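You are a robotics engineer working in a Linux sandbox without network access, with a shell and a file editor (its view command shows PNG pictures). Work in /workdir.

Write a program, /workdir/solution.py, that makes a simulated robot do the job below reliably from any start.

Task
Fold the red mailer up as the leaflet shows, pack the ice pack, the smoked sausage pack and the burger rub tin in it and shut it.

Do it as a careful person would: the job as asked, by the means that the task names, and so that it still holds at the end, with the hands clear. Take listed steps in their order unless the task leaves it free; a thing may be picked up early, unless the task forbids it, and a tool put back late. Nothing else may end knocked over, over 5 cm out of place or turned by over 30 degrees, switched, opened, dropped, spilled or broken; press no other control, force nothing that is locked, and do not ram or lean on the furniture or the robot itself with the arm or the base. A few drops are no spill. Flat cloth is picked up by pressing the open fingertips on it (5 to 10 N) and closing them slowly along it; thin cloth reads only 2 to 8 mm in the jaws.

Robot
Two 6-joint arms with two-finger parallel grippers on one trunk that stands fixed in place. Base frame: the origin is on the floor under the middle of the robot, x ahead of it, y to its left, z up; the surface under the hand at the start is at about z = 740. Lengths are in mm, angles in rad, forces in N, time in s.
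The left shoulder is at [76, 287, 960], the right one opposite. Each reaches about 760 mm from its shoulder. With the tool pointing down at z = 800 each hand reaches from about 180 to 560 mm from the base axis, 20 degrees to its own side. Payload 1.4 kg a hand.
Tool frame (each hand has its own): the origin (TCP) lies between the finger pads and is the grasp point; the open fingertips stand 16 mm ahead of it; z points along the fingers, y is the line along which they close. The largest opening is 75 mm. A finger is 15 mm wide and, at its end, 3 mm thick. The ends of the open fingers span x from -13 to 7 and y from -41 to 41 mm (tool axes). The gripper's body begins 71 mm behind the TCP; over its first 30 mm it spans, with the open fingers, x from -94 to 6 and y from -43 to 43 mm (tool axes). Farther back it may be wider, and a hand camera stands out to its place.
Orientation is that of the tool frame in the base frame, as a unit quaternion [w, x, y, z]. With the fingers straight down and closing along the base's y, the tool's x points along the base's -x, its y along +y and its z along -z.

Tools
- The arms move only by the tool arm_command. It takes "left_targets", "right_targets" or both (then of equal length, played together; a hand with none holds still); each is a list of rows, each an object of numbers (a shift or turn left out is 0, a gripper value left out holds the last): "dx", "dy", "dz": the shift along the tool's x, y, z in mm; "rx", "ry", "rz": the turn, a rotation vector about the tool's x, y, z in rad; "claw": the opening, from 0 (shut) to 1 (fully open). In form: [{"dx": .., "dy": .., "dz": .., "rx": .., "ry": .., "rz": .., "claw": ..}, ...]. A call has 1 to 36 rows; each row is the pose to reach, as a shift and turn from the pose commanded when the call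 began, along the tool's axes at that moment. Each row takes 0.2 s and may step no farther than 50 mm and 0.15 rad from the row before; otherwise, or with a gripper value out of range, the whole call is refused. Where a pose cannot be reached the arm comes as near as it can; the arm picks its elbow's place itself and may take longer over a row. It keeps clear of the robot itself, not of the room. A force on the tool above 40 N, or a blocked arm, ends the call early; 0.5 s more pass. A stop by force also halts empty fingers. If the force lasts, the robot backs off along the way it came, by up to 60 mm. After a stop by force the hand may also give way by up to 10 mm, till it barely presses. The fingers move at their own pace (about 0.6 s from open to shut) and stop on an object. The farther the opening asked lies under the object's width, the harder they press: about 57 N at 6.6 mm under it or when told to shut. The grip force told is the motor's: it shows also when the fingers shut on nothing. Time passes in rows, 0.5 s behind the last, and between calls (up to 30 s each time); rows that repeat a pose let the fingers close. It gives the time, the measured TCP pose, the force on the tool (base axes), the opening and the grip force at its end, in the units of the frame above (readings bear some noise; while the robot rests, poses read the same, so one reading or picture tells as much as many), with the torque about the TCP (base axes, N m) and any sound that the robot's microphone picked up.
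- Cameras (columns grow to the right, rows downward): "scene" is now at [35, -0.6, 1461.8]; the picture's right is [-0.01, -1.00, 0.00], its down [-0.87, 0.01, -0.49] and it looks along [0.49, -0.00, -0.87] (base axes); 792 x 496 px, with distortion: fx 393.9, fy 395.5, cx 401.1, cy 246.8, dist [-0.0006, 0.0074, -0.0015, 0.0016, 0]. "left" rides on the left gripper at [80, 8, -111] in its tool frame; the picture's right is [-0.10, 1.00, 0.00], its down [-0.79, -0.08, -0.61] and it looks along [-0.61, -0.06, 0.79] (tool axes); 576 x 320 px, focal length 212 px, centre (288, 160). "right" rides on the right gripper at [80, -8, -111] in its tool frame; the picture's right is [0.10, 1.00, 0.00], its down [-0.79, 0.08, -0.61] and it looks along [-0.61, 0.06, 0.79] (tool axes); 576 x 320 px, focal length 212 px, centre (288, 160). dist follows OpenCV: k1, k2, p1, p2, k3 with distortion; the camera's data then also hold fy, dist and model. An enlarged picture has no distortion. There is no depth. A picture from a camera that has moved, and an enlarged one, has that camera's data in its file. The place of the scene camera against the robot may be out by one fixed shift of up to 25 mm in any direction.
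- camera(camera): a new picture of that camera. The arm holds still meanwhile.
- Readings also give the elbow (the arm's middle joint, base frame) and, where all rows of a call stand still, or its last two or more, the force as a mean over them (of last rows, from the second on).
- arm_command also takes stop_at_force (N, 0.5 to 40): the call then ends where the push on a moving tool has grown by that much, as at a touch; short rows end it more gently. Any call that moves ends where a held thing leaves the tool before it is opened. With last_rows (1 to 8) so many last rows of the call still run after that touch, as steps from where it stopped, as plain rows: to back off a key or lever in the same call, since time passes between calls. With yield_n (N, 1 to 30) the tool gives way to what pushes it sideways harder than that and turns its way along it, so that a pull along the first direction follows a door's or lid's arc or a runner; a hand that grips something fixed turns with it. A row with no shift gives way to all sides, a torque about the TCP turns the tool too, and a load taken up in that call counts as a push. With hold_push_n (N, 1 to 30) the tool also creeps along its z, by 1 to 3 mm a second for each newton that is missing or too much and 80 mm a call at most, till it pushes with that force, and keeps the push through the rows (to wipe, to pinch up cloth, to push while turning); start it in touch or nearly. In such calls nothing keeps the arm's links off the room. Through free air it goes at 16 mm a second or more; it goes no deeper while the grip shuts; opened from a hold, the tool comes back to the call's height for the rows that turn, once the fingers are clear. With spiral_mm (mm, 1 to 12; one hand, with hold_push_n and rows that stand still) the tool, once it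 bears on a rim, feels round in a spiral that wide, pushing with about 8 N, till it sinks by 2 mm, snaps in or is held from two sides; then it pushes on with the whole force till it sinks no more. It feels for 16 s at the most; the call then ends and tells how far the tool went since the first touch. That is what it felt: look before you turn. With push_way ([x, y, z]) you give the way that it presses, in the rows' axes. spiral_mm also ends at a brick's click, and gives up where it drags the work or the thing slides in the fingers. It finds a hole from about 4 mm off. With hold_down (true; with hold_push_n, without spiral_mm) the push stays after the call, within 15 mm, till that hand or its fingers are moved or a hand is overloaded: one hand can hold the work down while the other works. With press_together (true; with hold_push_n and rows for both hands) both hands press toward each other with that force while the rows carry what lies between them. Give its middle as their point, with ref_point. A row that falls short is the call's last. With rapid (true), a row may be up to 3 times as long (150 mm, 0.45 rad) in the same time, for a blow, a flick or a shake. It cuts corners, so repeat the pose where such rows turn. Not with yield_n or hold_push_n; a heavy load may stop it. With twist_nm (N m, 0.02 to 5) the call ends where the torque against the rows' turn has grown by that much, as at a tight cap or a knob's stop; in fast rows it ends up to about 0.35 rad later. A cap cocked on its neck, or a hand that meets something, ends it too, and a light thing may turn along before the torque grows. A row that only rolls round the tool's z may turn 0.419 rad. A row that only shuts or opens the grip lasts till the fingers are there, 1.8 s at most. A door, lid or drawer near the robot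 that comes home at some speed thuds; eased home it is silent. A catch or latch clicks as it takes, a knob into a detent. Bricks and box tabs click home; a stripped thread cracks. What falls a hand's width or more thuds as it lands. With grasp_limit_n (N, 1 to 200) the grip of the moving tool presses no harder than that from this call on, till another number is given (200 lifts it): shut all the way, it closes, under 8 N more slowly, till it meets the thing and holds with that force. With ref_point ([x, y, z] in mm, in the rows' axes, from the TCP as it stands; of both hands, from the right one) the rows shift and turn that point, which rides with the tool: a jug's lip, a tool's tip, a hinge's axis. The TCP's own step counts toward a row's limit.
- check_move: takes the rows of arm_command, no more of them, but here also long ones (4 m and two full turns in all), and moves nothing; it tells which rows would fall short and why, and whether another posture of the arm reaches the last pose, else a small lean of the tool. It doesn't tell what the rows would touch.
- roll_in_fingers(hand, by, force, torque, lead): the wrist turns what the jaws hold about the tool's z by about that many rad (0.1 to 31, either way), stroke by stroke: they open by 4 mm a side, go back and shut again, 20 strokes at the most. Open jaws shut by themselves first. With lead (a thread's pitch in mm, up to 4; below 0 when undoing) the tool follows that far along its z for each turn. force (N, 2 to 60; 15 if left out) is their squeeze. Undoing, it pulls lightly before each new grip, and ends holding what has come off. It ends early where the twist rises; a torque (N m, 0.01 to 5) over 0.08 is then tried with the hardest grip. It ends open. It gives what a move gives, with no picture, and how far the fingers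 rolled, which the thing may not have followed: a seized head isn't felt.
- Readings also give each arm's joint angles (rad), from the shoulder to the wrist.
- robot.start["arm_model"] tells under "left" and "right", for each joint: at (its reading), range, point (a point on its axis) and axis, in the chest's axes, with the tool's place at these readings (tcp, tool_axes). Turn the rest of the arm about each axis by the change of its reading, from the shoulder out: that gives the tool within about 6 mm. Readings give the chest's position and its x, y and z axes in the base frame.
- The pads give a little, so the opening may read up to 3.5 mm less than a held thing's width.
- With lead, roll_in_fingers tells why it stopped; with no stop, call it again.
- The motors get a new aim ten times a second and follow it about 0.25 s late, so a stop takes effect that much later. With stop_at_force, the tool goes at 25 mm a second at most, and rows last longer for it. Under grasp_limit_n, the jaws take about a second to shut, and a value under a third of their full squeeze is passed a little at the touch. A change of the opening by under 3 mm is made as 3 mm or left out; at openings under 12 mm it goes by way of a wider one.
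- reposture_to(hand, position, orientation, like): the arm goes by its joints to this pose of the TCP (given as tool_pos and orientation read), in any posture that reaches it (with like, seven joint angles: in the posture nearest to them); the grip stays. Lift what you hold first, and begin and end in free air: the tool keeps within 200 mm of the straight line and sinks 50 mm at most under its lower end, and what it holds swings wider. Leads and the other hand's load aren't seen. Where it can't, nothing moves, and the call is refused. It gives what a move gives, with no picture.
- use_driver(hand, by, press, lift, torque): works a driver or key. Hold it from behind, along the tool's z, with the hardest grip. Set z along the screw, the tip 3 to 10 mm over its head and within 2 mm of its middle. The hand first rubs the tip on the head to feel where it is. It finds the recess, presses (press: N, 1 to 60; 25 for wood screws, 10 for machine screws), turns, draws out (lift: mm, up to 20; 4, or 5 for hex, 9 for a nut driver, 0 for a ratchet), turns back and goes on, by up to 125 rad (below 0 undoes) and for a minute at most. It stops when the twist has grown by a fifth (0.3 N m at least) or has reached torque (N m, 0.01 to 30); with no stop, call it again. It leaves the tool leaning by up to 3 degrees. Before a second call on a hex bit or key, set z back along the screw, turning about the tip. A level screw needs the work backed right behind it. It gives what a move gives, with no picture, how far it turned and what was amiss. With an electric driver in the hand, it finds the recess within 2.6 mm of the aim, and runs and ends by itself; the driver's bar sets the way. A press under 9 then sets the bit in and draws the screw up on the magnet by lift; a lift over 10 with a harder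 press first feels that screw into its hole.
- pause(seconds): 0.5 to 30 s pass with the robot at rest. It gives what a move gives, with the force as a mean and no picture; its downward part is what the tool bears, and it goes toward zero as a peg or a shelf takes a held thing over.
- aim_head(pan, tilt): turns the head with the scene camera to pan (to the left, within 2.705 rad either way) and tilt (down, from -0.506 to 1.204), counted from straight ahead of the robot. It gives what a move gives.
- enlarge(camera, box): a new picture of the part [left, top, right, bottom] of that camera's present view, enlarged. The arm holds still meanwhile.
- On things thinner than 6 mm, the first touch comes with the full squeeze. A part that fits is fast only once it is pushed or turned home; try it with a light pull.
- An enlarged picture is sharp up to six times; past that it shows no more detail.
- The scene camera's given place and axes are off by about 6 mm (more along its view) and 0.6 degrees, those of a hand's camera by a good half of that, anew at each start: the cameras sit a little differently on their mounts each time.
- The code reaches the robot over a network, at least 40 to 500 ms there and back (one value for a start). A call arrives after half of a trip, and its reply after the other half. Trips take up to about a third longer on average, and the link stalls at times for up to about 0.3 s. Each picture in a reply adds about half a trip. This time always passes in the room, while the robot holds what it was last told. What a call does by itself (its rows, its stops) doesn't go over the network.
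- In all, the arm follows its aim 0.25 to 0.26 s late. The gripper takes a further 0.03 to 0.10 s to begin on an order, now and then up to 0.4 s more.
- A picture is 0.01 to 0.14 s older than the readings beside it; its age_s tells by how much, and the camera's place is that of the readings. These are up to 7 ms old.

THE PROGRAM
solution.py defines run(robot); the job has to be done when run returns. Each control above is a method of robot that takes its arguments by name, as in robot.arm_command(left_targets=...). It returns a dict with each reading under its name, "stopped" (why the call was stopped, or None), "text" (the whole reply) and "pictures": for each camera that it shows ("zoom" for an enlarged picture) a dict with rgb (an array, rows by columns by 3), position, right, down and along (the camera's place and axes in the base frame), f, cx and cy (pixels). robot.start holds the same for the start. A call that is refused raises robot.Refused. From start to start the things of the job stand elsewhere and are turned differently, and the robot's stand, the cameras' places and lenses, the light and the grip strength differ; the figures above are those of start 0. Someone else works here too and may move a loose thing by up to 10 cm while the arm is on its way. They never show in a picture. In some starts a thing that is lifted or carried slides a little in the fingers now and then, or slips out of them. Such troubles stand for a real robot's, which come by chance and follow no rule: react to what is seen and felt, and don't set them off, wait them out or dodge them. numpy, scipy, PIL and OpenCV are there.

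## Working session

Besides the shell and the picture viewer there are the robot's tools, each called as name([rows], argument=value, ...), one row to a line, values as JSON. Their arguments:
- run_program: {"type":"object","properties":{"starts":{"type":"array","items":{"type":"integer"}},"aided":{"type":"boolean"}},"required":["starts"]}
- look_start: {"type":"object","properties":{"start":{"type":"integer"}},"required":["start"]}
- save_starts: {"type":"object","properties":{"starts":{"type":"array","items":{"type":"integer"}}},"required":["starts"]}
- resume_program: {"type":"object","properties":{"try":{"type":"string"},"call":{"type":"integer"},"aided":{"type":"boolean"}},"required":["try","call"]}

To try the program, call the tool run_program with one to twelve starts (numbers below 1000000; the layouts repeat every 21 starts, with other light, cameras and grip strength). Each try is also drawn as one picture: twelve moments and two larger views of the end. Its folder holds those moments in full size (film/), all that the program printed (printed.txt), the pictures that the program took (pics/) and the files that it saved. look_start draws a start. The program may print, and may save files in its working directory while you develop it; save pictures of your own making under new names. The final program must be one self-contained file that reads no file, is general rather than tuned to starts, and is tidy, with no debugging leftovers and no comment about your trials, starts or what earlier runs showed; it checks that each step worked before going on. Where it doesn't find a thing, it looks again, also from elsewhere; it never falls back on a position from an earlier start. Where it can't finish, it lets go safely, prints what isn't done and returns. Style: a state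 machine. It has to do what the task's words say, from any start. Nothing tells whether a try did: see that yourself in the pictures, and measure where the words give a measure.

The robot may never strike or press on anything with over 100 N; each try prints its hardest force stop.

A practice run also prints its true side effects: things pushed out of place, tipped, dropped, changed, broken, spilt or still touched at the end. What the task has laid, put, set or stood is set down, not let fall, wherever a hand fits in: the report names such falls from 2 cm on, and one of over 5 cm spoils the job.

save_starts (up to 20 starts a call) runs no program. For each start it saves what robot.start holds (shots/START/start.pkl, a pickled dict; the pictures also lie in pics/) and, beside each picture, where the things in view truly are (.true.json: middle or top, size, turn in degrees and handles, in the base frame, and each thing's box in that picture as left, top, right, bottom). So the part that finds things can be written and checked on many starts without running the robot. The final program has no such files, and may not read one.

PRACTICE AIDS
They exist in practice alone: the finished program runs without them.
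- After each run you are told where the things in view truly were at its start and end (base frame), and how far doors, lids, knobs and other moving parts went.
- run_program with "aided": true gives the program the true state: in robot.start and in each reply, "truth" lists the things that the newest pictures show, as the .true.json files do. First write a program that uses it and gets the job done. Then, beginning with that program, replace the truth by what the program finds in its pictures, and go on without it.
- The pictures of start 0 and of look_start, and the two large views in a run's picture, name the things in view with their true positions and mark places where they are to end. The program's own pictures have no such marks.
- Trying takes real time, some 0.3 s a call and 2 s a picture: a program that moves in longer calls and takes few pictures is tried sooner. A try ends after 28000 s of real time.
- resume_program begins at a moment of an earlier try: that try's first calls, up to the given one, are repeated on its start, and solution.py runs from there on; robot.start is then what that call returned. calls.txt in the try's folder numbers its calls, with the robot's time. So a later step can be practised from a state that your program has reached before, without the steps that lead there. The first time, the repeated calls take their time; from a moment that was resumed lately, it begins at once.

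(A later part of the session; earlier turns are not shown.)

```bash
cd /workdir; sed -n 1,400p src/g_job.py
```

```text
# ---------------------------------------------------------------- the job

# Where the mailer is worked on: the first of these that leaves the flat lid room, and later the others.
FLAT_PLACES = [Pose([x, y, TABLE], rz(2)) for x, y in ((368, 0), (364, -25), (360, -50), (357, -80))]
WORK = Pose([376, 10, TABLE], rz(2))
EAR_WORK = Pose([360, -60, TABLE], rz(8))
SIDE_WORK = Pose([386, 0, TABLE], rz(0))
ELBOW_ROOM = vec((-160, 300, 0), (120, 300, 0), (270, 190, 0), (345, 110, 0),
                 (345, -110, 0), (270, -190, 0), (120, -300, 0), (-160, -300, 0))
PACKING_LEANS = (26, 16)
BACKED = Pose([0, 0, -62], np.eye(3))

FRONT_FLAT = Flap((-66.5, 50, 0), -U, 67.6, ACROSS)
FRONT = Flap((-66.5, 50, 0), -U, 67.6, rx(-15) @ ACROSS)
FRONT_SWING = Flap((-66.5, 55, 0), -U, 67.6, rx(-25) @ ACROSS)
FRONT_HOLD = Flap((-66.5, 80, 0), -U, 67.6, rx(-44) @ ACROSS)
FRONT_LOW = Flap((-66.5, 48, 0), -U, 67.6, rx(-54) @ ACROSS)
INNER_FLAT = Flap((-12, 183.1, 0), V, 65.7, DOWN)
INNER = Flap((-12, 183.1, 0), V, 65.7, ry(-30) @ DOWN)
STRADDLE = ry(-42) @ DOWN
ON_SIDE = Spot((-32, 104.7, 72), ry(-48) @ DOWN, PALM, lever=PALM - V * 3)
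BESIDE = Spot((-12, 330, 130), ry(-15) @ DOWN)
GUIDING = rz(22) @ rx(-50) @ ACROSS
WING_GRIP = rz(60) @ np.array([[0, 0, -1], [1, 0, 0], [0, -1, 0]], float)


def on_back(angle, s, v):
    """A point on the outside of the back wall and the lid, s from the floor."""
    return vec(66.5 + s * cosd(angle) + 1.4 * sind(angle), v, 1.4 + s * sind(angle) - 1.4 * cosd(angle))


def on_side(outer, inner, r, u):
    """A point of the inner wall, r from its crease, with the two walls at these slopes."""
    v, z = vec(108.2, 1.4) + sum(length * vec(cosd(a), sind(a))
                                 for length, a in ((68, outer), (6.9, (outer + inner) / 2), (r, inner)))
    return vec(u, v, z)


def side_normal(slope):
    return vec(0, -sind(slope), cosd(slope))


def overlap(a, b):
    a, b = (cv2.convexHull(np.array(points[:, :2], "f4")) for points in (a, b))
    return cv2.intersectConvexConvex(a, b)[0] > 1


class Job:
    """The states of the job. Each does one step and tells whether it worked."""

    def __init__(self, robot):
        self.body, self.mailer, self.items = Body(robot), Mailer(), make_items()
        self.sight = Sight(self.body, self.mailer)
        self.left, self.right = self.hands = [Hand(self.body, self.mailer, name) for name in HANDS]
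        self.flat_place, self.holder, self.stack = None, None, 4 * U

    def look(self, expected=None, slack=1.0):
        self.sight.look(expected, slack)
        return self.mailer.angles

    # ---- getting ready

    def survey(self):
        for hand in self.hands:
            hand.move(Goal(hand.parking, 75), step=45)
        if not self.sight.find_blank():
            return False
        blank = self.mailer.pose
        for hand in self.hands:
            agreed = self.sight.calibrate(hand)
            self.look()
            moved, self.mailer.pose = self.mailer.off(blank), blank
            if not agreed or max(moved) > 3:
                return False
        self.sight.recentre()
        return True

    def choose_flat_place(self):
        lid = (EDGE_POINTS + 8 * EDGE_NORMALS)[EDGE_POINTS[:, 0] > 60]

        def blocked(place):
            points = place(lid)
            free = self.sight.bare(points) | (redness(self.sight.colours(points)) > 0.1)
            for item in self.items:
                free |= (np.abs(item.pose.inv()(points)[:, :2]) < (item.length / 2 + 25, item.width / 2 + 25)).all(1)
            free |= np.linalg.norm(points[:, None] - self.mailer.pose(EDGE_POINTS), axis=2).min(1) < 8
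            return max((~free).sum(), 3)

        return min(FLAT_PLACES, key=blocked)

    def in_the_way(self, outline):
        way = self.flat_place.minus(self.mailer.pose)
        margin = 15 + 15 * abs(way[5])
        blanks = [self.mailer.pose.moved(way * t)(EDGE_POINTS + margin * EDGE_NORMALS) for t in np.linspace(0, 1, 6)]
        areas = blanks + [self.flat_place(ELBOW_ROOM), WORK(ELBOW_ROOM), EAR_WORK(rectangle(170, 530))]
        return any(overlap(outline, area) for area in areas)

    def clear(self):
        """Set aside the things that lie where the blank or the hands will pass."""
        for _ in range(3):
            self.look()
            if not all([self.sight.find(item) for item in self.items]):
                return False
            self.flat_place = self.flat_place or self.choose_flat_place()
            in_the_way = [item for item in self.items if self.in_the_way(item.outline())]
            for item in in_the_way:
                self.set_aside(item, self.in_the_way)
            if not in_the_way:
                break
        return True

    def square(self):
        """Both hands press on the blank and slide it to its place. It follows them only in part."""
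        place = self.flat_place.shifted(369 - self.flat_place.p[0], 0, 0)
        for _ in range(10):
            self.look(slack=2)
            pose = self.mailer.pose
            way, turn = place.p - pose.p, wrap(place.yaw() - pose.yaw())
            if -20 < way[0] < 5 and abs(way[1]) < 45 and pose.p[1] > -95 and abs(turn) < 10:
                return True
            way = 1.15 * (way + 6 * U - vec(15, 35, 0) * (abs(turn) > 25))
            way = np.r_[way, 0, 0, np.radians(np.clip(1.6 * turn, -40, 40))]
            across = pose.moved(way / 2).R.T @ V

            def tips(share, height, force, pull=0):
                goals = {}
                for hand in self.hands:
                    first, tip, last = (pose.moved(way * t)(45 * U + SIDE[hand.name] * 110 * across) for t in (0, share, 1))
                    R = hand.own(Pose(UP, rz(np.interp(pose.p[0], (290, 350), (5, 35))) @ rx(-45) @ DOWN)).R
                    goals[hand.name] = Goal(Pose(tip + UP * height - R @ TIP, R), 0, pull * unit_rows(last - first) - UP * force, TIP)
                return goals

            def go(step, *stages):
                self.body.move(step, **{h: [tips(*stage)[h] for stage in stages] for h in HANDS}, grasp_limit_n=200)

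            go(45, (0, 110, 0), (0, 25, 0))
            go(10, (0, 5, 0), (0, 5, 6))
            go(12, *[(share, 5, 6, 3) for share in (0.25, 0.5, 0.75, 1)])
            go(12, (0.95, 5, 0), (0.95, 30, 0))
            for hand in self.hands:
                hand.park()
            self.mailer.pose = pose.moved(way * np.repeat([0.85, 0.7], 3))
        return False

    # ---- taking things up and setting them down

    def hand_for(self, thing):
        return self.left if thing.pose.p[1] > 0 else self.right

    def other(self, hand):
        return self.left if hand is self.right else self.right

    def choose_grip(self, hand, pose, leans, twists=(0,)):
        """A thing's frame, turned so that the hand's camera is on its -x side, and the tool's pose in that frame."""
        if pose.R[:, 0] @ (pose.p - self.body.arm[hand.name].base) < 0:
            pose = pose * Pose(np.zeros(3), rz(180))
        for twist, lean, turn in product(twists, leans, (0, 180)):
            R, frame = rz(twist) @ ry(-lean) @ DOWN, pose * Pose(np.zeros(3), rz(turn))
            grip = Pose(vec(0, 0, 4 + 6 * sind(abs(lean))) - R @ TIP, R)
            if self.can_hold(hand, frame * grip):
                return frame, grip
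        return pose, None

    def can_hold(self, hand, tool):
        return self.body.reaches(hand.name, [tool.shifted(0, 0, 100), tool * BACKED, tool.shifted(0, 0, -5)])

    def pick(self, hand, item, grip):
        hand.move(Goal((item.pose * grip * BACKED).shifted(0, 0, 50), 75), step=45)
        for _ in range(3):
            hand.move(item.pose * grip * BACKED, step=30, rest=1)
            seen = self.sight.find_below(hand, item)
            hand.note("over %.2f %s" % (item.score, seen and item.pose.inv()(seen.p)[:2].round()))
            if seen is None:
                return False
            moved, item.pose = np.linalg.norm(seen.p - item.pose.p), seen
            if moved < 15:
                break
        tool = item.pose * grip
        hand.move(tool.shifted(0, 0, 24), step=15)
        hand.settle()
        hand.move(tool.moved(hand.aimed().minus(tool.shifted(0, 0, 24)) * [1, 1, 0, 0, 0, 0]), step=10)
        hand.jaws(0, 6, grasp_limit_n=15)
        hand.note("picked")
        hand.load = (item, tool)
        hand.move(tool.shifted(0, 0, 36), step=15)
        return hand.holds(item.width)

    def put(self, hand, item, tool):
        hand.settle()
        hand.move(tool, Goal(tool, force=-UP * 2), step=6, rest=1)
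        hand.note("placed")
        hand.load = None
        hand.jaws(item.width + 9)

    def hand_off(self, hand):
        hand.load = None
        hand.jaws(75)
        hand.park()

    def free_place(self, hand, item, grip, unfit):
        """A bare piece of the table where the hand can set a thing down and take it up again."""
        base, room = self.body.arm[hand.name].base * (1 - UP), rectangle(item.length + 40, item.width + 60)
        patch = np.vstack([room * (a, b, 0) for a in np.linspace(0.1, 1, 6) for b in np.linspace(0.1, 1, 5)])
        places = []
        for x, y, turn in product(range(300, 600, 20), range(340, 560, 20), (0, -35, 35)):
            middle = vec(x, SIDE[hand.name] * y, TABLE)
            outward = np.degrees(np.arctan2(*(middle - base)[1::-1]))
            if abs(wrap(outward + turn - item.pose.yaw())) < 130:
                cost = np.hypot(x - 400, y - 380) + abs(turn) + 0.3 * np.linalg.norm(middle - item.pose.p)
                places.append((cost, Pose(middle, rz(outward + turn))))
        self.body.scene()
        for _, place in sorted(places, key=lambda p: p[0]):
            own = (np.abs(item.pose.inv()(place(patch))[:, :2]) < (item.length / 2 + 20, item.width / 2 + 20)).all(1)
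            if ((self.sight.bare(place(patch)) | own).all() and not unfit(item.outline(place, 10))
                    and self.can_hold(hand, place * grip) and self.choose_grip(hand, place, PACKING_LEANS)[1]):
                return place
        return None

    def set_aside(self, item, unfit):
        hand = self.hand_for(item)
        item.pose, grip = self.choose_grip(hand, item.pose, PACKING_LEANS + (38, 48, 0, -20), (0, 18, -18))
        place = grip and self.free_place(hand, item, grip, unfit)
        hand.note("aside %s %s" % (item.name[:3], place and (place.p[:2].round(), round(place.yaw()))))
        if place is None:
            return
        if self.pick(hand, item, grip):
            hand.move((place * grip).shifted(0, 0, 36), step=20)
            if hand.holds(item.width):
                hand.move((place * grip).shifted(0, 0, 14), step=15)
                self.put(hand, item, place * grip)
        self.hand_off(hand)

    # ---- the front and the back wall

    def lift_front(self):
        hand = self.hand_for(self.mailer)
        self.other(hand).park()
        for _ in range(4):
            hand.stroke(FRONT_FLAT, self.mailer.angles["front"], 36)
            if self.look({"front": (20, 12)}, 1.5)["front"] > 20:
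                return True
        return False

    def grip_front(self):
        hand = self.left
        self.right.park()
        r = hand.grab(FRONT, self.mailer.angles["front"], -15)
        if not hand.holds(CARD):
            hand.let_go(60, 60)
            self.look({"front": (25, 25)}, 2)
            return False
        self.holder = hand
        hand.move(*[FRONT.gripped(a, r, force=-UP * 5) for a in (80, 90, 100, 116)], step=12, rest=20)
        hand.note("turned")
        hand.move(*[FRONT.gripped(a, r, force=-UP) for a in (100, 85, 72)], step=12, rest=1)
        self.mailer.angles["front"] = 72
        self.carry(hand, self.flat_place)
        return hand.holds(CARD)

    def carry(self, hand, place, within=4.0):
        """The hand that holds the front wall slides the mailer to a place."""
        for k in range(3):
            self.look({"front": (self.mailer.angles["front"], 6)}, 2)
            shift, turn = self.mailer.off(place)
            if shift < within and turn < within / 2 or k == 2:
                break
            grip = self.mailer.pose.inv() * (hand.aimed() if k else self.body.pose(hand.name))
            hand.move((place * grip).shifted(0, 0, k == 0), step=15, rest=1)
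            self.mailer.pose = place

    def regrip_front(self, flap, angle):
        hand = self.left
        hand.move(hand.aimed(), step=12)
        hand.jaws(24)
        hand.move(flap.gripped(angle, 42, 24), step=15)
        hand.jaws(0, 4, grasp_limit_n=200)
        hand.note("regrip")

    def crease_back(self):
        """The right hand pins the back wall, the left swings the floor up against it."""
        self.regrip_front(FRONT_SWING, 70)
        pin = Spot((108, 55, 2), rx(-32) @ ACROSS, HEEL, 0)
        self.right.move(pin.but(UP * 120), pin.but(UP * 12), step=40, grasp_limit_n=200)
        self.right.move(pin, pin.but(force=-UP * 28), step=8)

        def swung(floor, push):
            wall = 72 + 0.5 * floor
            hinge = vec(66.5 - 133 * cosd(floor), 55, 1.4 + 133 * sind(floor))
            force = push * vec(sind(floor), 0, cosd(floor)) + push * floor / 50 * vec(cosd(floor), 0, -sind(floor))
            return Spot(hinge + 42 * FRONT_SWING.way(wall), FRONT_SWING.R(wall - 90), HEEL, 0, force)

        self.left.move(swung(0, 0), swung(15, 1.5), swung(30, 2), swung(45, 2.5), swung(60, 3), swung(72, 3), step=15, rest=15)
        self.left.note("swung")
        self.left.move(swung(55, 1), swung(38, 0), step=15)
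        self.right.move(pin, pin.but((0, 10, 15)), step=10)
        self.right.move(pin.but((0, 130, 110)), step=40)
        self.left.move(*[swung(a, 0) for a in (25, 12, 0)], step=15)
        self.mailer.angles["front"] = 70
        return self.look({"back": (24, 10), "front": (70, 8)}, 2)["back"] > 16

    def stand_front(self):
        self.carry(self.left, WORK, 7)
        self.regrip_front(FRONT_HOLD, 66)
        self.left.move(FRONT_HOLD.gripped(90, 40, 0, -UP * 4), FRONT_HOLD.gripped(90, 40, 0, -UP * 16), step=12)
        self.left.note("down")
        return self.look({"front": (88, 8)})["front"] > 78 and self.left.holds(CARD)

    def fold_ear(self, hand, end):
        """Push an ear of the back wall (end 1) or of the front wall (end -1) far round, so that it stays in."""
        wall, ear = (self.mailer.angles["back"] - 3, "back ear") if end > 0 else (90, "front ear")
        lean = ry(end * (90 - wall))

        def spot(angle, gap=0):
            way, normal = lean @ vec(-end * sind(angle), cosd(angle), 0), lean @ vec(-end * cosd(angle), -sind(angle), 0)
            place = vec(end * 66.5, 105, 0) + lean @ UP * 32 + 42 * way - (gap + (2 if end > 0 else 6)) * normal
            if end > 0:
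                R = rz(max(0.38 * angle, 28 + 0.06 * angle)) @ rx(-54) @ DOWN
            else:
                R = rx(-12 - 0.16 * angle) @ rz(50 - 0.4 * angle) @ DOWN
            return Spot(place, R, HEEL if end > 0 else TIP, 0, (0.8 + angle / 110) * normal)

        start = spot(0, 14 + 10 * (end > 0)).free()
        hand.move(start.but((-28, 60, 45) if end > 0 else (0, 10, 70)), start, step=40, grasp_limit_n=200)
        hand.sweep(spot, [[10, 30, 50, 70, 90], [125, 159]], 15)
        hand.wait(12)
        hand.note("ear")
        clear = spot(78, 8).free()
        hand.move(spot(120).but(force=spot(120).force / 2), spot(98).free(), clear, clear.but((0, 60, 55)), step=25)
        return self.look({hand.part(ear): (80, 35), "back": (self.mailer.angles["back"], 5)})[hand.part(ear)] > 70

    def front_ear(self, hand):
        return self.fold_ear(hand, -1)

    def back_ear(self, hand):
        return self.fold_ear(hand, 1)

    def raise_back(self):
        def behind(angle, force):
            s, v = np.interp(angle, (20, 60), (135, 105)), np.interp(angle, (25, 60), (108, 76))
            R = rz(np.interp(angle, (20, 45, 90), (12, 4, -5))) @ rx(-56) @ DOWN
            return Spot(on_back(angle, s, v), R, vec(6 * sind(angle), -3 * cosd(angle), 16), 0,
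                        force * vec(-sind(angle), 0, cosd(angle)))

        hand, angle = self.right, self.mailer.angles["back"]
        start = behind(angle, 0).but(-UP * 25)
        hand.move(start.but((0, 95, 80)), start.but((0, 75, 0)), step=40)
        hand.move(start, step=20)
        hand.note("under")
        hand.sweep(lambda a: behind(a, 1.5 + a / 40), [[angle + 5, 45, 60], [75, 90], [100, 108]], 18, 1.6, 2)
        hand.wait(15)
        hand.note("swept")
        hand.move(behind(90, 2), behind(70, 0), behind(50, 0).but(V * 15), step=18)
        hand.move(behind(50, 0).but(V * 110), step=30)
        return self.look({"back": (56, 18), "right wing": (12, 12), "lid": (1, 4.5)}, 1.5)["back"] > 48

    def change_hands(self):
        hold = FRONT_SWING.gripped(90, 42, 36)
        self.right.move(hold.drawn_back(90).but(V * 30), hold.drawn_back(45), step=35)
        self.right.move(hold, step=15)
        self.right.jaws(0, 4, grasp_limit_n=200)
        self.right.move(FRONT_SWING.gripped(90, 42, 0, -UP * 16), step=10)
        self.right.note("holds")
        self.holder = self.right
        self.left.let_go(30, 70, 14)
        self.left.move(Spot((-20, 230, 130), rx(-45) @ rz(-45) @ DOWN, width=0), step=45)
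        return self.shift_to(EAR_WORK)

    def centre(self):
        return self.shift_to(SIDE_WORK)

    def shift_to(self, place):
        self.carry(self.right, place, 6)
        self.right.move(FRONT_SWING.gripped(90, 42, 0, -UP * 16), step=10)
        return self.right.holds(CARD)

    def clamp(self):
        """The left hand takes over: its palm keeps the front ear down, and its jaws shut on both ears."""
        def behind(angle, force):
            R = rz(np.interp(angle, (40, 90), (24, 0))) @ rx(-56) @ DOWN
            return Spot(on_back(angle, 212, 68), R, HEEL, 0, force * vec(-sind(angle), 0, cosd(angle)))

        holder, pusher = self.left, self.right
        spot = Spot((20, 105, 4), STRADDLE, HEEL, 45)
        holder.move(spot.but((-10, 25, 115)), spot.but((-5, 0, 75)), step=30)
        holder.settle()
        holder.move(spot.but(UP * 12), step=15)
        holder.move(spot.but(width=30), spot.but(width=30, force=-UP * 20, lever=PALM), step=8, rest=1)
        holder.note("palm", HEEL)
        self.holder = holder
        pusher.let_go(30, 70, 14)
        angle = self.look({"back": (self.mailer.angles["back"], 6)})["back"]
        start = behind(angle - 14, 0)
        pusher.move(Spot((-20, 230, 160), rx(-45) @ rz(-45) @ DOWN, width=0), start.but((0, 130, 25)), step=45)
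        pusher.move(start, step=30)
        pusher.note("behind")
        pusher.sweep(lambda a: behind(a, 0.3 + a / 90), [[angle, 80], [93]], 18)
        holder.jaws(0, 6, grasp_limit_n=30)
        holder.note("clamped", HEEL)
```

```bash
cd /workdir; sed -n 400,770p src/g_job.py
```

```text
        holder.note("clamped", HEEL)
        pusher.move(behind(82, 0), behind(82, 0).but(V * 150), step=25)
        return self.look({"back": (88, 10), "right wing": (pusher.angle("wing"), 8)})["back"] > 82

    # ---- the side walls

    def flatten_wing(self, hand):
        """A wing that stands forward would be in the side wall's way."""
        if hand.angle("wing") < 3:
            return True
        spot = Spot((66, 140, 145), ry(-56) @ DOWN, TIP, 0)
        hand.move(spot.but((-45, 75, 20), R=rz(45) @ rx(-50) @ DOWN), spot.but((-35, 0, 0)), step=40)
        hand.move(spot, spot.but(U * 20, force=U * 1.5), step=10, rest=15)
        hand.note("flat")
        hand.move(spot.but((-25, 0, 0)), spot.but((-60, 90, -20), R=ry(-40) @ DOWN), step=30)
        return self.look({hand.part("wing"): (2, 8)})[hand.part("wing")] < 6

    def look_at_side(self, hand, outer, inner):
        hand.move(BESIDE, step=45)
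        self.look({hand.part("outer"): outer, hand.part("inner"): inner, hand.part("top"): (4, 2)})
        return hand.angle("outer"), hand.angle("top") + hand.angle("inner")

    def lift_side(self, hand):
        hand.stroke(INNER_FLAT, sum(map(hand.angle, ("outer", "top", "inner"))), 42, 16, 9)
        return sum(self.look_at_side(hand, (1, 2), (18, 12))) > 18

    def raise_side(self, hand):
        angle = hand.angle("top") + hand.angle("inner")
        r = hand.grab(INNER, angle, angle - 48)
        if not hand.holds(CARD):
            hand.let_go(60, 60)
            self.look_at_side(hand, (3, 8), (25, 20))
            return False

        def held(outer, inner, force):
            return Spot(on_side(outer, inner, r, INNER.hinge[0]), INNER.R(inner - 90), HEEL, 0, force)

        hand.move(held(0, 80, -UP * 2), held(0, 100, -UP * 2), step=12, rest=10)
        hand.note("bent")
        hand.sweep(lambda a: held(a, 116, side_normal(a) * (0.3 + a / 40)), [[15, 30, 45], [60, 75], [88]], 12, tries=2)
        hand.wait(15)
        hand.note("swung")
        hand.move(held(75, 105, side_normal(75)), held(52, 105, UP * 0), step=12, rest=1)
        hand.let_go(50, 45)
        outer, inner = self.look_at_side(hand, (52, 14), (47, 14))
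        return outer > 40 and inner > 30

    def roll_side(self, hand):
        outer = hand.angle("outer")
        inner = outer + hand.angle("top") + hand.angle("inner")

        def pushing(outer, inner, force, gap=0):
            return Spot(on_side(outer, inner, 40, 12) - side_normal(inner) * (2 + gap), STRADDLE, vec(6, -37.5, 16), 75,
                        force * side_normal(inner))

        start = pushing(outer, inner, 0, 12)
        hand.move(start.but((-20, 40, 40)), start, step=30)
        for stage in ((75, 130, 1), (85, 150, 2), (88, 170, 3), (88, 190, 3), (88, 210, 3), (88, 225, 3)):
            hand.move(pushing(*stage), step=10, rest=1)
            hand.note("roll", vec(6, -37.5, 16))
        for width, v, z in ((52, 103, 32), (40, 104, 22), (28, 104.7, 18)):
            hand.move(Spot((20, v, z), STRADDLE, HEEL, width, -UP * 2), step=8, rest=2, grasp_limit_n=200)
            hand.note("squeeze", HEEL)
        hand.jaws(21, 3)
        hand.note("squeeze", HEEL)
        return hand.width() < 30 and hand.place(HEEL)[2] < 38

    def lock_side(self, hand):
        """The palm presses the wall's top down till its tabs click. Rolled a little, the loosely shut hand keeps
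        the tabs over their slots and leaves the top room to widen."""
        def pressing(force, roll):
            return ON_SIDE.but(force=-UP * force, R=rx(roll) @ ON_SIDE.R)

        clicks = self.body.clicks
        hand.move(ON_SIDE.but(UP * 10), step=8)
        hand.move(pressing(8, 0), step=5, rest=2)
        hand.jaws(16, 3)
        hand.jaws(12.6, 3)
        for roll in (10, 11, 9, 12, 10, 13, 8) * 2:
            hand.move(pressing(10, 3), pressing(10, roll), pressing(30, roll), step=4, rest=14)
            hand.note("press %d %s" % (roll, self.body.robot.tab(hand.name)), PALM)
            hand.move(pressing(30, 2), step=0.6, rest=5)
            hand.note("open " + self.body.robot.tab(hand.name), PALM)
            if self.body.clicks > clicks:
                break
        return True

    def leave_side(self, hand):
        """Let go of a side wall, and see that it stays."""
        self.unstraddle(hand)
        self.look({hand.part("outer"): (80, 16), hand.part("top"): (86, 3), hand.part("inner"): (94, 12)}, 1.5)
        return hand.angle("outer") > 80

    def unstraddle(self, hand):
        hand.let_go(42, 0)
        hand.move(Spot((-10, 105, 85), STRADDLE, HEEL), step=25)
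        hand.move(BESIDE, step=35)

    def hold_side(self, hand):
        hand.move(ON_SIDE.but((0, 0, 75), width=42), step=35)
        hand.settle()
        hand.move(ON_SIDE.but(UP * 10), step=15)
        hand.move(ON_SIDE.but(width=13, force=-UP * 20), step=5, rest=1)
        hand.note("holds", PALM)
        self.holder = hand
        return True

    def unclamp(self, hand):
        self.unstraddle(hand)
        self.look_at_side(hand, (1, 2), (hand.angle("inner"), 6))
        return True

    def leave_sides(self):
        self.holder = None
        self.unstraddle(self.right)
        for hand in self.hands:
            hand.park(75)
        angles = self.look({"front": (89, 3), "back": (89, 3)}, 2)
        return min(angles[hand.part("outer")] for hand in self.hands) > 80

    # ---- packing

    def level(self, item):
        return CARD + item.height * self.items.index(item)

    def in_box(self, item):
        """Whether a thing shows in the box. The next one is laid on it."""
        middle = self.mailer.pose(UP * self.level(item))
        mark = Band(item.name, item.band, item.width, (0.02, -0.035)) if item.band else item
        pose = mark.search(self.body.scene(middle + rectangle(260, 320)), self.sight.table_colour, middle, (40, 66), 0.45)
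        self.right.note("inbox %s %.2f %s" % (item.name[:3], mark.score, pose and self.mailer.pose.inv()(pose.p).round()))
        if pose is not None:
            self.stack = np.clip(self.mailer.pose.inv()(pose.p), (-8, -8, 0), (16, 8, 0))
        return pose is not None

    def pack(self, item):
        self.look()
        if not self.sight.find(item):
            return self.in_box(item)
        hand = self.hand_for(item)
        item.pose, grip = self.choose_grip(hand, item.pose, PACKING_LEANS)
        if grip is None:
            self.set_aside(item, lambda outline: overlap(outline, self.mailer.pose(rectangle(300, 500))))
            return False

        def held(u, v, z, tilt, turn=90):
            place = self.stack + (u, v * SIDE[hand.name], z)
            return self.mailer.pose * Pose(place, ry(-tilt) @ rz(-turn * SIDE[hand.name])) * grip

        floor = self.level(item)
        way = [held(-14, 220, 95, 15), held(-4, 0, 95, 20), held(0, 0, floor + 25, 12)]
        if self.pick(hand, item, grip):
            via = [held(20, 370, 45, 0, 0)] if item.pose.R[1, 0] * SIDE[hand.name] > 0.3 else []
            hand.move(*via, held(0, 300, 50, 5, 75), step=25)
            if hand.holds(item.width):
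                hand.move(*way[:2], step=25)
            if hand.holds(item.width):
                hand.move(way[2], step=15)
                self.put(hand, item, held(-1, 0, floor + 4, 9))
                hand.move(*way[::-1], step=25)
        self.hand_off(hand)
        self.look()
        return self.in_box(item)

    # ---- the lid

    def tuck(self):
        crease = panel_pose("lid", self.mailer.angles)([264.2, 35, CARD / 2]) - UP * CARD / 2
        return Flap(crease, U, 61.5, rx(-38) @ ACROSS)

    def fold_tuck(self):
        """Take the tuck by its faces and turn it forward."""
        hand, tuck, angles = self.right, self.tuck(), self.mailer.angles
        hold = tuck.gripped(angles["back"] + angles["lid"] + angles["tuck"] + 6, 43, 60)
        hand.move(hold.drawn_back(45).but(V * 90, R=tuck.R(15)), hold.drawn_back(40), step=40)
        hand.move(hold, step=15)
        hand.jaws(0, 6, grasp_limit_n=40)
        hand.note("tuck held")
        hand.move(*[tuck.gripped(a, 43, 0, U * 1.2) for a in (110, 130, 150, 166)], step=12, rest=5)
        hand.note("tuck bent")
        if hand.holds(CARD):
            hand.move(self.on_tuck(6, 72, 45, 5.3, 2.9, 14).but(R=tuck.R(72)), step=10)
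            self.push_tuck(((76, 45, 5.3, 2.5), (88, 45, 5.3, 1.4), (100, 44, 5.4, 0.3), (112, 43, 5.5, -0.3)))
        else:
            hand.let_go(60, 60)
        hand.park(0)
        return self.look({"tuck": (60, 30), "lid": (1, 4.5)})["tuck"] > 40

    def on_tuck(self, lid, fold, r, across, along, width=70):
        """One fingertip on the tuck's outside, pushing across it and along it, toward its crease."""
        frame = panel_pose("tuck", {"back": self.mailer.angles["back"], "lid": lid, "tuck": fold})
        return Spot(frame([264.2 + r, 35, 0]), self.tuck().R(60), HEEL + V * width / 2, width, frame.R @ vec(-along, 0, across))

    def push_tuck(self, stages):
        hand = self.right
        for fold, r, across, along in stages + ((124, 42, 5.6, -0.6), (134, 40, 5.8, -0.7), (142, 39, 6, -0.7)):
            hand.move(self.on_tuck(min(6, (125 - fold) / 5), fold, r, across, along), step=10, rest=1)
            hand.note("tuck", HEEL + V * 35)
        hand.wait(20)
        hand.note("tuck", HEEL + V * 35)
        clear = self.on_tuck(0, 70, 45, 0, 0)
        hand.move(self.on_tuck(0, 115, 43, 3, 0), self.on_tuck(0, 95, 45, 1.3, 0), clear, step=12)
        hand.move(clear.but((-20, 120, 10)), step=30)

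    def press_tuck(self):
        """Push the tuck round once more, if it does not yet stand square to the lid."""
        fold = self.mailer.angles["tuck"]
        if fold < 74:
            start = self.on_tuck(0, fold - 18, 45, 0, 0)
            self.right.move(start.but((-20, 120, 10)), start, step=35)
            self.push_tuck(((fold + 10, 45, 1.5, 0.5), (fold + 25, 44, 3.3, 0.3), (112, 43, 5, -0.3)))
            self.right.park(0)
            self.look({"tuck": (80, 20), "lid": (1, 4.5)})
        return self.mailer.angles["tuck"] > 68

    def hold_front(self, hand):
        self.look()
        hold = FRONT_LOW.gripped(90, 47, 30)
        hand.move(hold.but((0, 150, 70)), hold.but(UP * 40), step=40)
        hand.move(hold, step=15)
        hand.jaws(0, 4, grasp_limit_n=200)
        self.holder = hand
        self.carry(hand, SIDE_WORK, 10)
        hand.move(FRONT_LOW.gripped(90, 47, 0, -UP * 16), step=10)
        hand.note("holds")
        return hand.holds(CARD)

    def release(self, hand):
        self.holder = None
        hand.let_go(24, 0)
        hand.move(FRONT_LOW.gripped(90, 92, 24), FRONT_LOW.gripped(90, 110, 24).but(V * 150, R=rx(-40) @ rz(-45) @ DOWN), step=30)
        hand.park(0)
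        return True

    def wing(self, lid, fold):
        return panel_pose("left wing", {"back": self.mailer.angles["back"], "lid": lid, "left wing": fold})

    def turn_wing(self, hand):
        """Take a wing by its faces and turn it in."""
        def held(fold, width=0):
            frame = self.wing(self.mailer.angles["lid"], fold)
            return Spot(frame([194, 136, CARD / 2]), frame.R @ WING_GRIP, HEEL, width)

        start = held(hand.angle("wing"), 50)
        hand.move(start.drawn_back(55), step=45)
        hand.move(start, step=15)
        hand.jaws(0, 6, grasp_limit_n=40)
        hand.note("wing held", HEEL)
        hand.move(*map(held, (20, 40, 60, 74, 86)), step=12, rest=12)
        hand.note("wing bent", HEEL)
        hand.move(held(70), held(50), step=12)
        hand.jaws(30)
        hand.move(held(50, 30).drawn_back(50), step=20)
        return self.look({hand.part("wing"): (45, 20), "lid": (self.mailer.angles["lid"], 4.5)})[hand.part("wing")] > 35

    def press_wing(self, hand):
        """Push a wing round till it lies on the lid, so that it stays in."""
        def pressing(fold, push, gap=0):
            frame = self.wing(self.mailer.angles["lid"] + np.interp(fold, (50, 70, 90, 130), (0, 3, 0, -5)), fold)
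            return Spot(frame([181, 141, -gap]), rz(np.interp(fold, (50, 170), (12, 58))) @ rx(-62) @ DOWN, HEEL, 0,
                        frame.R @ UP * push)

        start = pressing(hand.angle("wing"), 0, 14)
        hand.move(start.but((-35, 50, 10), R=rz(5) @ rx(-45) @ DOWN), start.but(V * 40), start, step=35)
        for leg in (((50, 0), (68, 1.6), (86, 3.2)), ((105, 3.6), (125, 3.6)), ((145, 3.8), (160, 4.2)), ((172, 5),)):
            hand.move(*[pressing(*at) for at in leg], step=10, rest=1)
            hand.note("wing", HEEL)
        hand.wait(15)
        hand.note("wing", HEEL)
        clear = pressing(85, 0, 10)
        hand.move(pressing(140, 2), pressing(105, 0), clear, clear.but((-10, 90, 30)), step=20)
        return self.look({hand.part("wing"): (92, 25), "lid": (self.mailer.angles["lid"], 4.5)})[hand.part("wing")] > 88

    def over_lid(self, lid, torque, gap=0):
        """The open fingers' sloping edges on the lid's top: they press down more than forward, so the box stays put."""
        frame, R = panel_pose("lid", {"back": self.mailer.angles["back"], "lid": lid}), ry(-55) @ DOWN
        force = torque / 130 / cosd(145 - lid - self.mailer.angles["back"])
        return Spot(frame([265.6, 35, 0]) - R[:, 0] * gap, R, HEEL - UP * 28, 50, R[:, 0] * force)

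    def on_lid(self, lid, torque):
        """The open fingertips on the lid's face."""
        frame = panel_pose("lid", {"back": self.mailer.angles["back"], "lid": lid})
        lean = np.interp(lid + self.mailer.angles["back"] - 90, (40, 65, 85), (40, 22, 6))
        return Spot(frame([237.6, 35, 0]), ry(-lean) @ DOWN, HEEL, 50, frame.R @ UP * torque / 103)

    def lower_lid(self):
        """The right hand leads the lid down till the tuck hangs over the front wall."""
        hand, lid = self.right, self.mailer.angles["lid"]
        if lid < 45:
            start = self.over_lid(lid, 0, 25)
            hand.move(start.but((0, 130, 0)), start, step=40)
            hand.move(self.over_lid(lid, 0), step=8)
            for angle in (6, 13, 20, 28, 36, 44, 52):
                if angle > lid:
                    spot = self.over_lid(angle, np.clip(20 * (angle - lid), 60, 240))
                    hand.move(spot, step=8, rest=1)
                    hand.note("lower", spot.at)
        else:
            start = self.on_lid(lid, 0)
            hand.move(start.but((0, 130, 60)), start.but((15, 0, 20)), step=40)
        hand.move(self.on_lid(50, 240), step=8, rest=1)
        hand.note("lower", HEEL)
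        return self.lid_under_fingers(49) > 40 or self.leave_lid()

    def lid_under_fingers(self, expected):
        """The lid's angle, from where the fingertips on it stand against the box."""
        self.look({"lid": (expected, 4)}, 2)
        u, _, z = self.right.place(HEEL)
        self.right.note("lid by fingers %.0f" % np.degrees(np.arctan2(66.5 - u, z - 70)))
        return np.degrees(np.arctan2(66.5 - u, z - 70))

    def shut(self):
        """The left hand bends the tuck in behind the front wall, as the lid comes down."""
        pusher, guide, back = self.right, self.left, self.mailer.angles["back"]

        def on_tuck(lid, fold, r, torque, gap=0):
            frame = panel_pose("tuck", {"back": back, "lid": lid, "tuck": fold})
            return Spot(frame([264.2 + r, 55, -3 - gap]), GUIDING, HEEL, 0, frame.R @ UP * torque / r)

        start = on_tuck(50, self.mailer.angles["tuck"], 46, 0, 15)
        guide.move(start.but((-10, 120, 30)), start, step=35)
        for lid, *tuck in ((49, 100, 46, 60), (50, 117, 46, 115), (56, 118, 44, 120), (63, 117, 40, 120),
                           (67, 116, 34, 120), (71, 114, 28, 110)):
            self.body.move(6, 1, right=pusher.goal(self.on_lid(lid, 240)), left=guide.goal(on_tuck(lid, *tuck)))
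            guide.note("guide", HEEL), pusher.note("lid", HEEL)
        away = on_tuck(71, 90, 26, 0)
        guide.move(away, away.but((-15, 0, 5)), step=8)
        guide.note("away", HEEL)
        guide.move(away.but((-20, 150, 60)), step=30)
        return self.lid_under_fingers(71) > 60 and self.sight.front_edge_shows() or self.leave_lid()

    def press_home(self):
        """Press the lid down, hard only if nothing is in its way, and see that it stays."""
        hand, back = self.right, self.mailer.angles["back"]
        for slope, torque in ((166, 300), (172, 300), (177, 300), (180, 500), (181, 1000), (182, 1800), (182, 2600)):
            if torque > 500 and hand.place(HEEL)[2] > 80:
                break
            hand.move(self.on_lid(slope - back, torque), step=6, rest=2)
            hand.note("lid", HEEL)
        hand.wait(20)
        return self.leave_lid()

    def leave_lid(self):
        """Take the hands off the lid. Tells whether it stays shut."""
        hand, pose = self.right, self.right.aimed()
        hand.move(pose, pose.shifted(0, 0, 25), step=8, rest=3)
        hand.move(pose.shifted(10, 0, 75), step=15)
        self.left.park()
        hand.move(Spot((0, 200, 190), rx(-15) @ rz(-40) @ DOWN, width=75), Spot((0, 235, 115), rx(-30) @ ACROSS), step=40, rest=20)
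        self.look({"lid": (55, 30), "tuck": (85, 4)}, 2)
        self.mailer.angles["lid"] = self.sight.lid_from_side(hand)
        hand.note("side view %d" % self.mailer.angles["lid"])
        hand.park()
        return self.mailer.angles["lid"] > 82

    # ---- after a mishap

    def withdraw(self, hands):
        """Put back what these hands carry, open them and take them away."""
        for hand in hands:
            try:
                if hand.load and hand.holds(hand.load[0].width):
                    item, tool = hand.load
                    hand.move(hand.aimed().shifted(0, 0, 20), tool.shifted(0, 0, 80), tool.shifted(0, 0, 14), step=20)
                    self.put(hand, item, tool)
                hand.let_go(min(75, hand.width() + 25), 50)
                hand.park()
            except (OutOfReach, self.body.robot.Refused):
                print("The %s hand has no way back." % hand.name)
```

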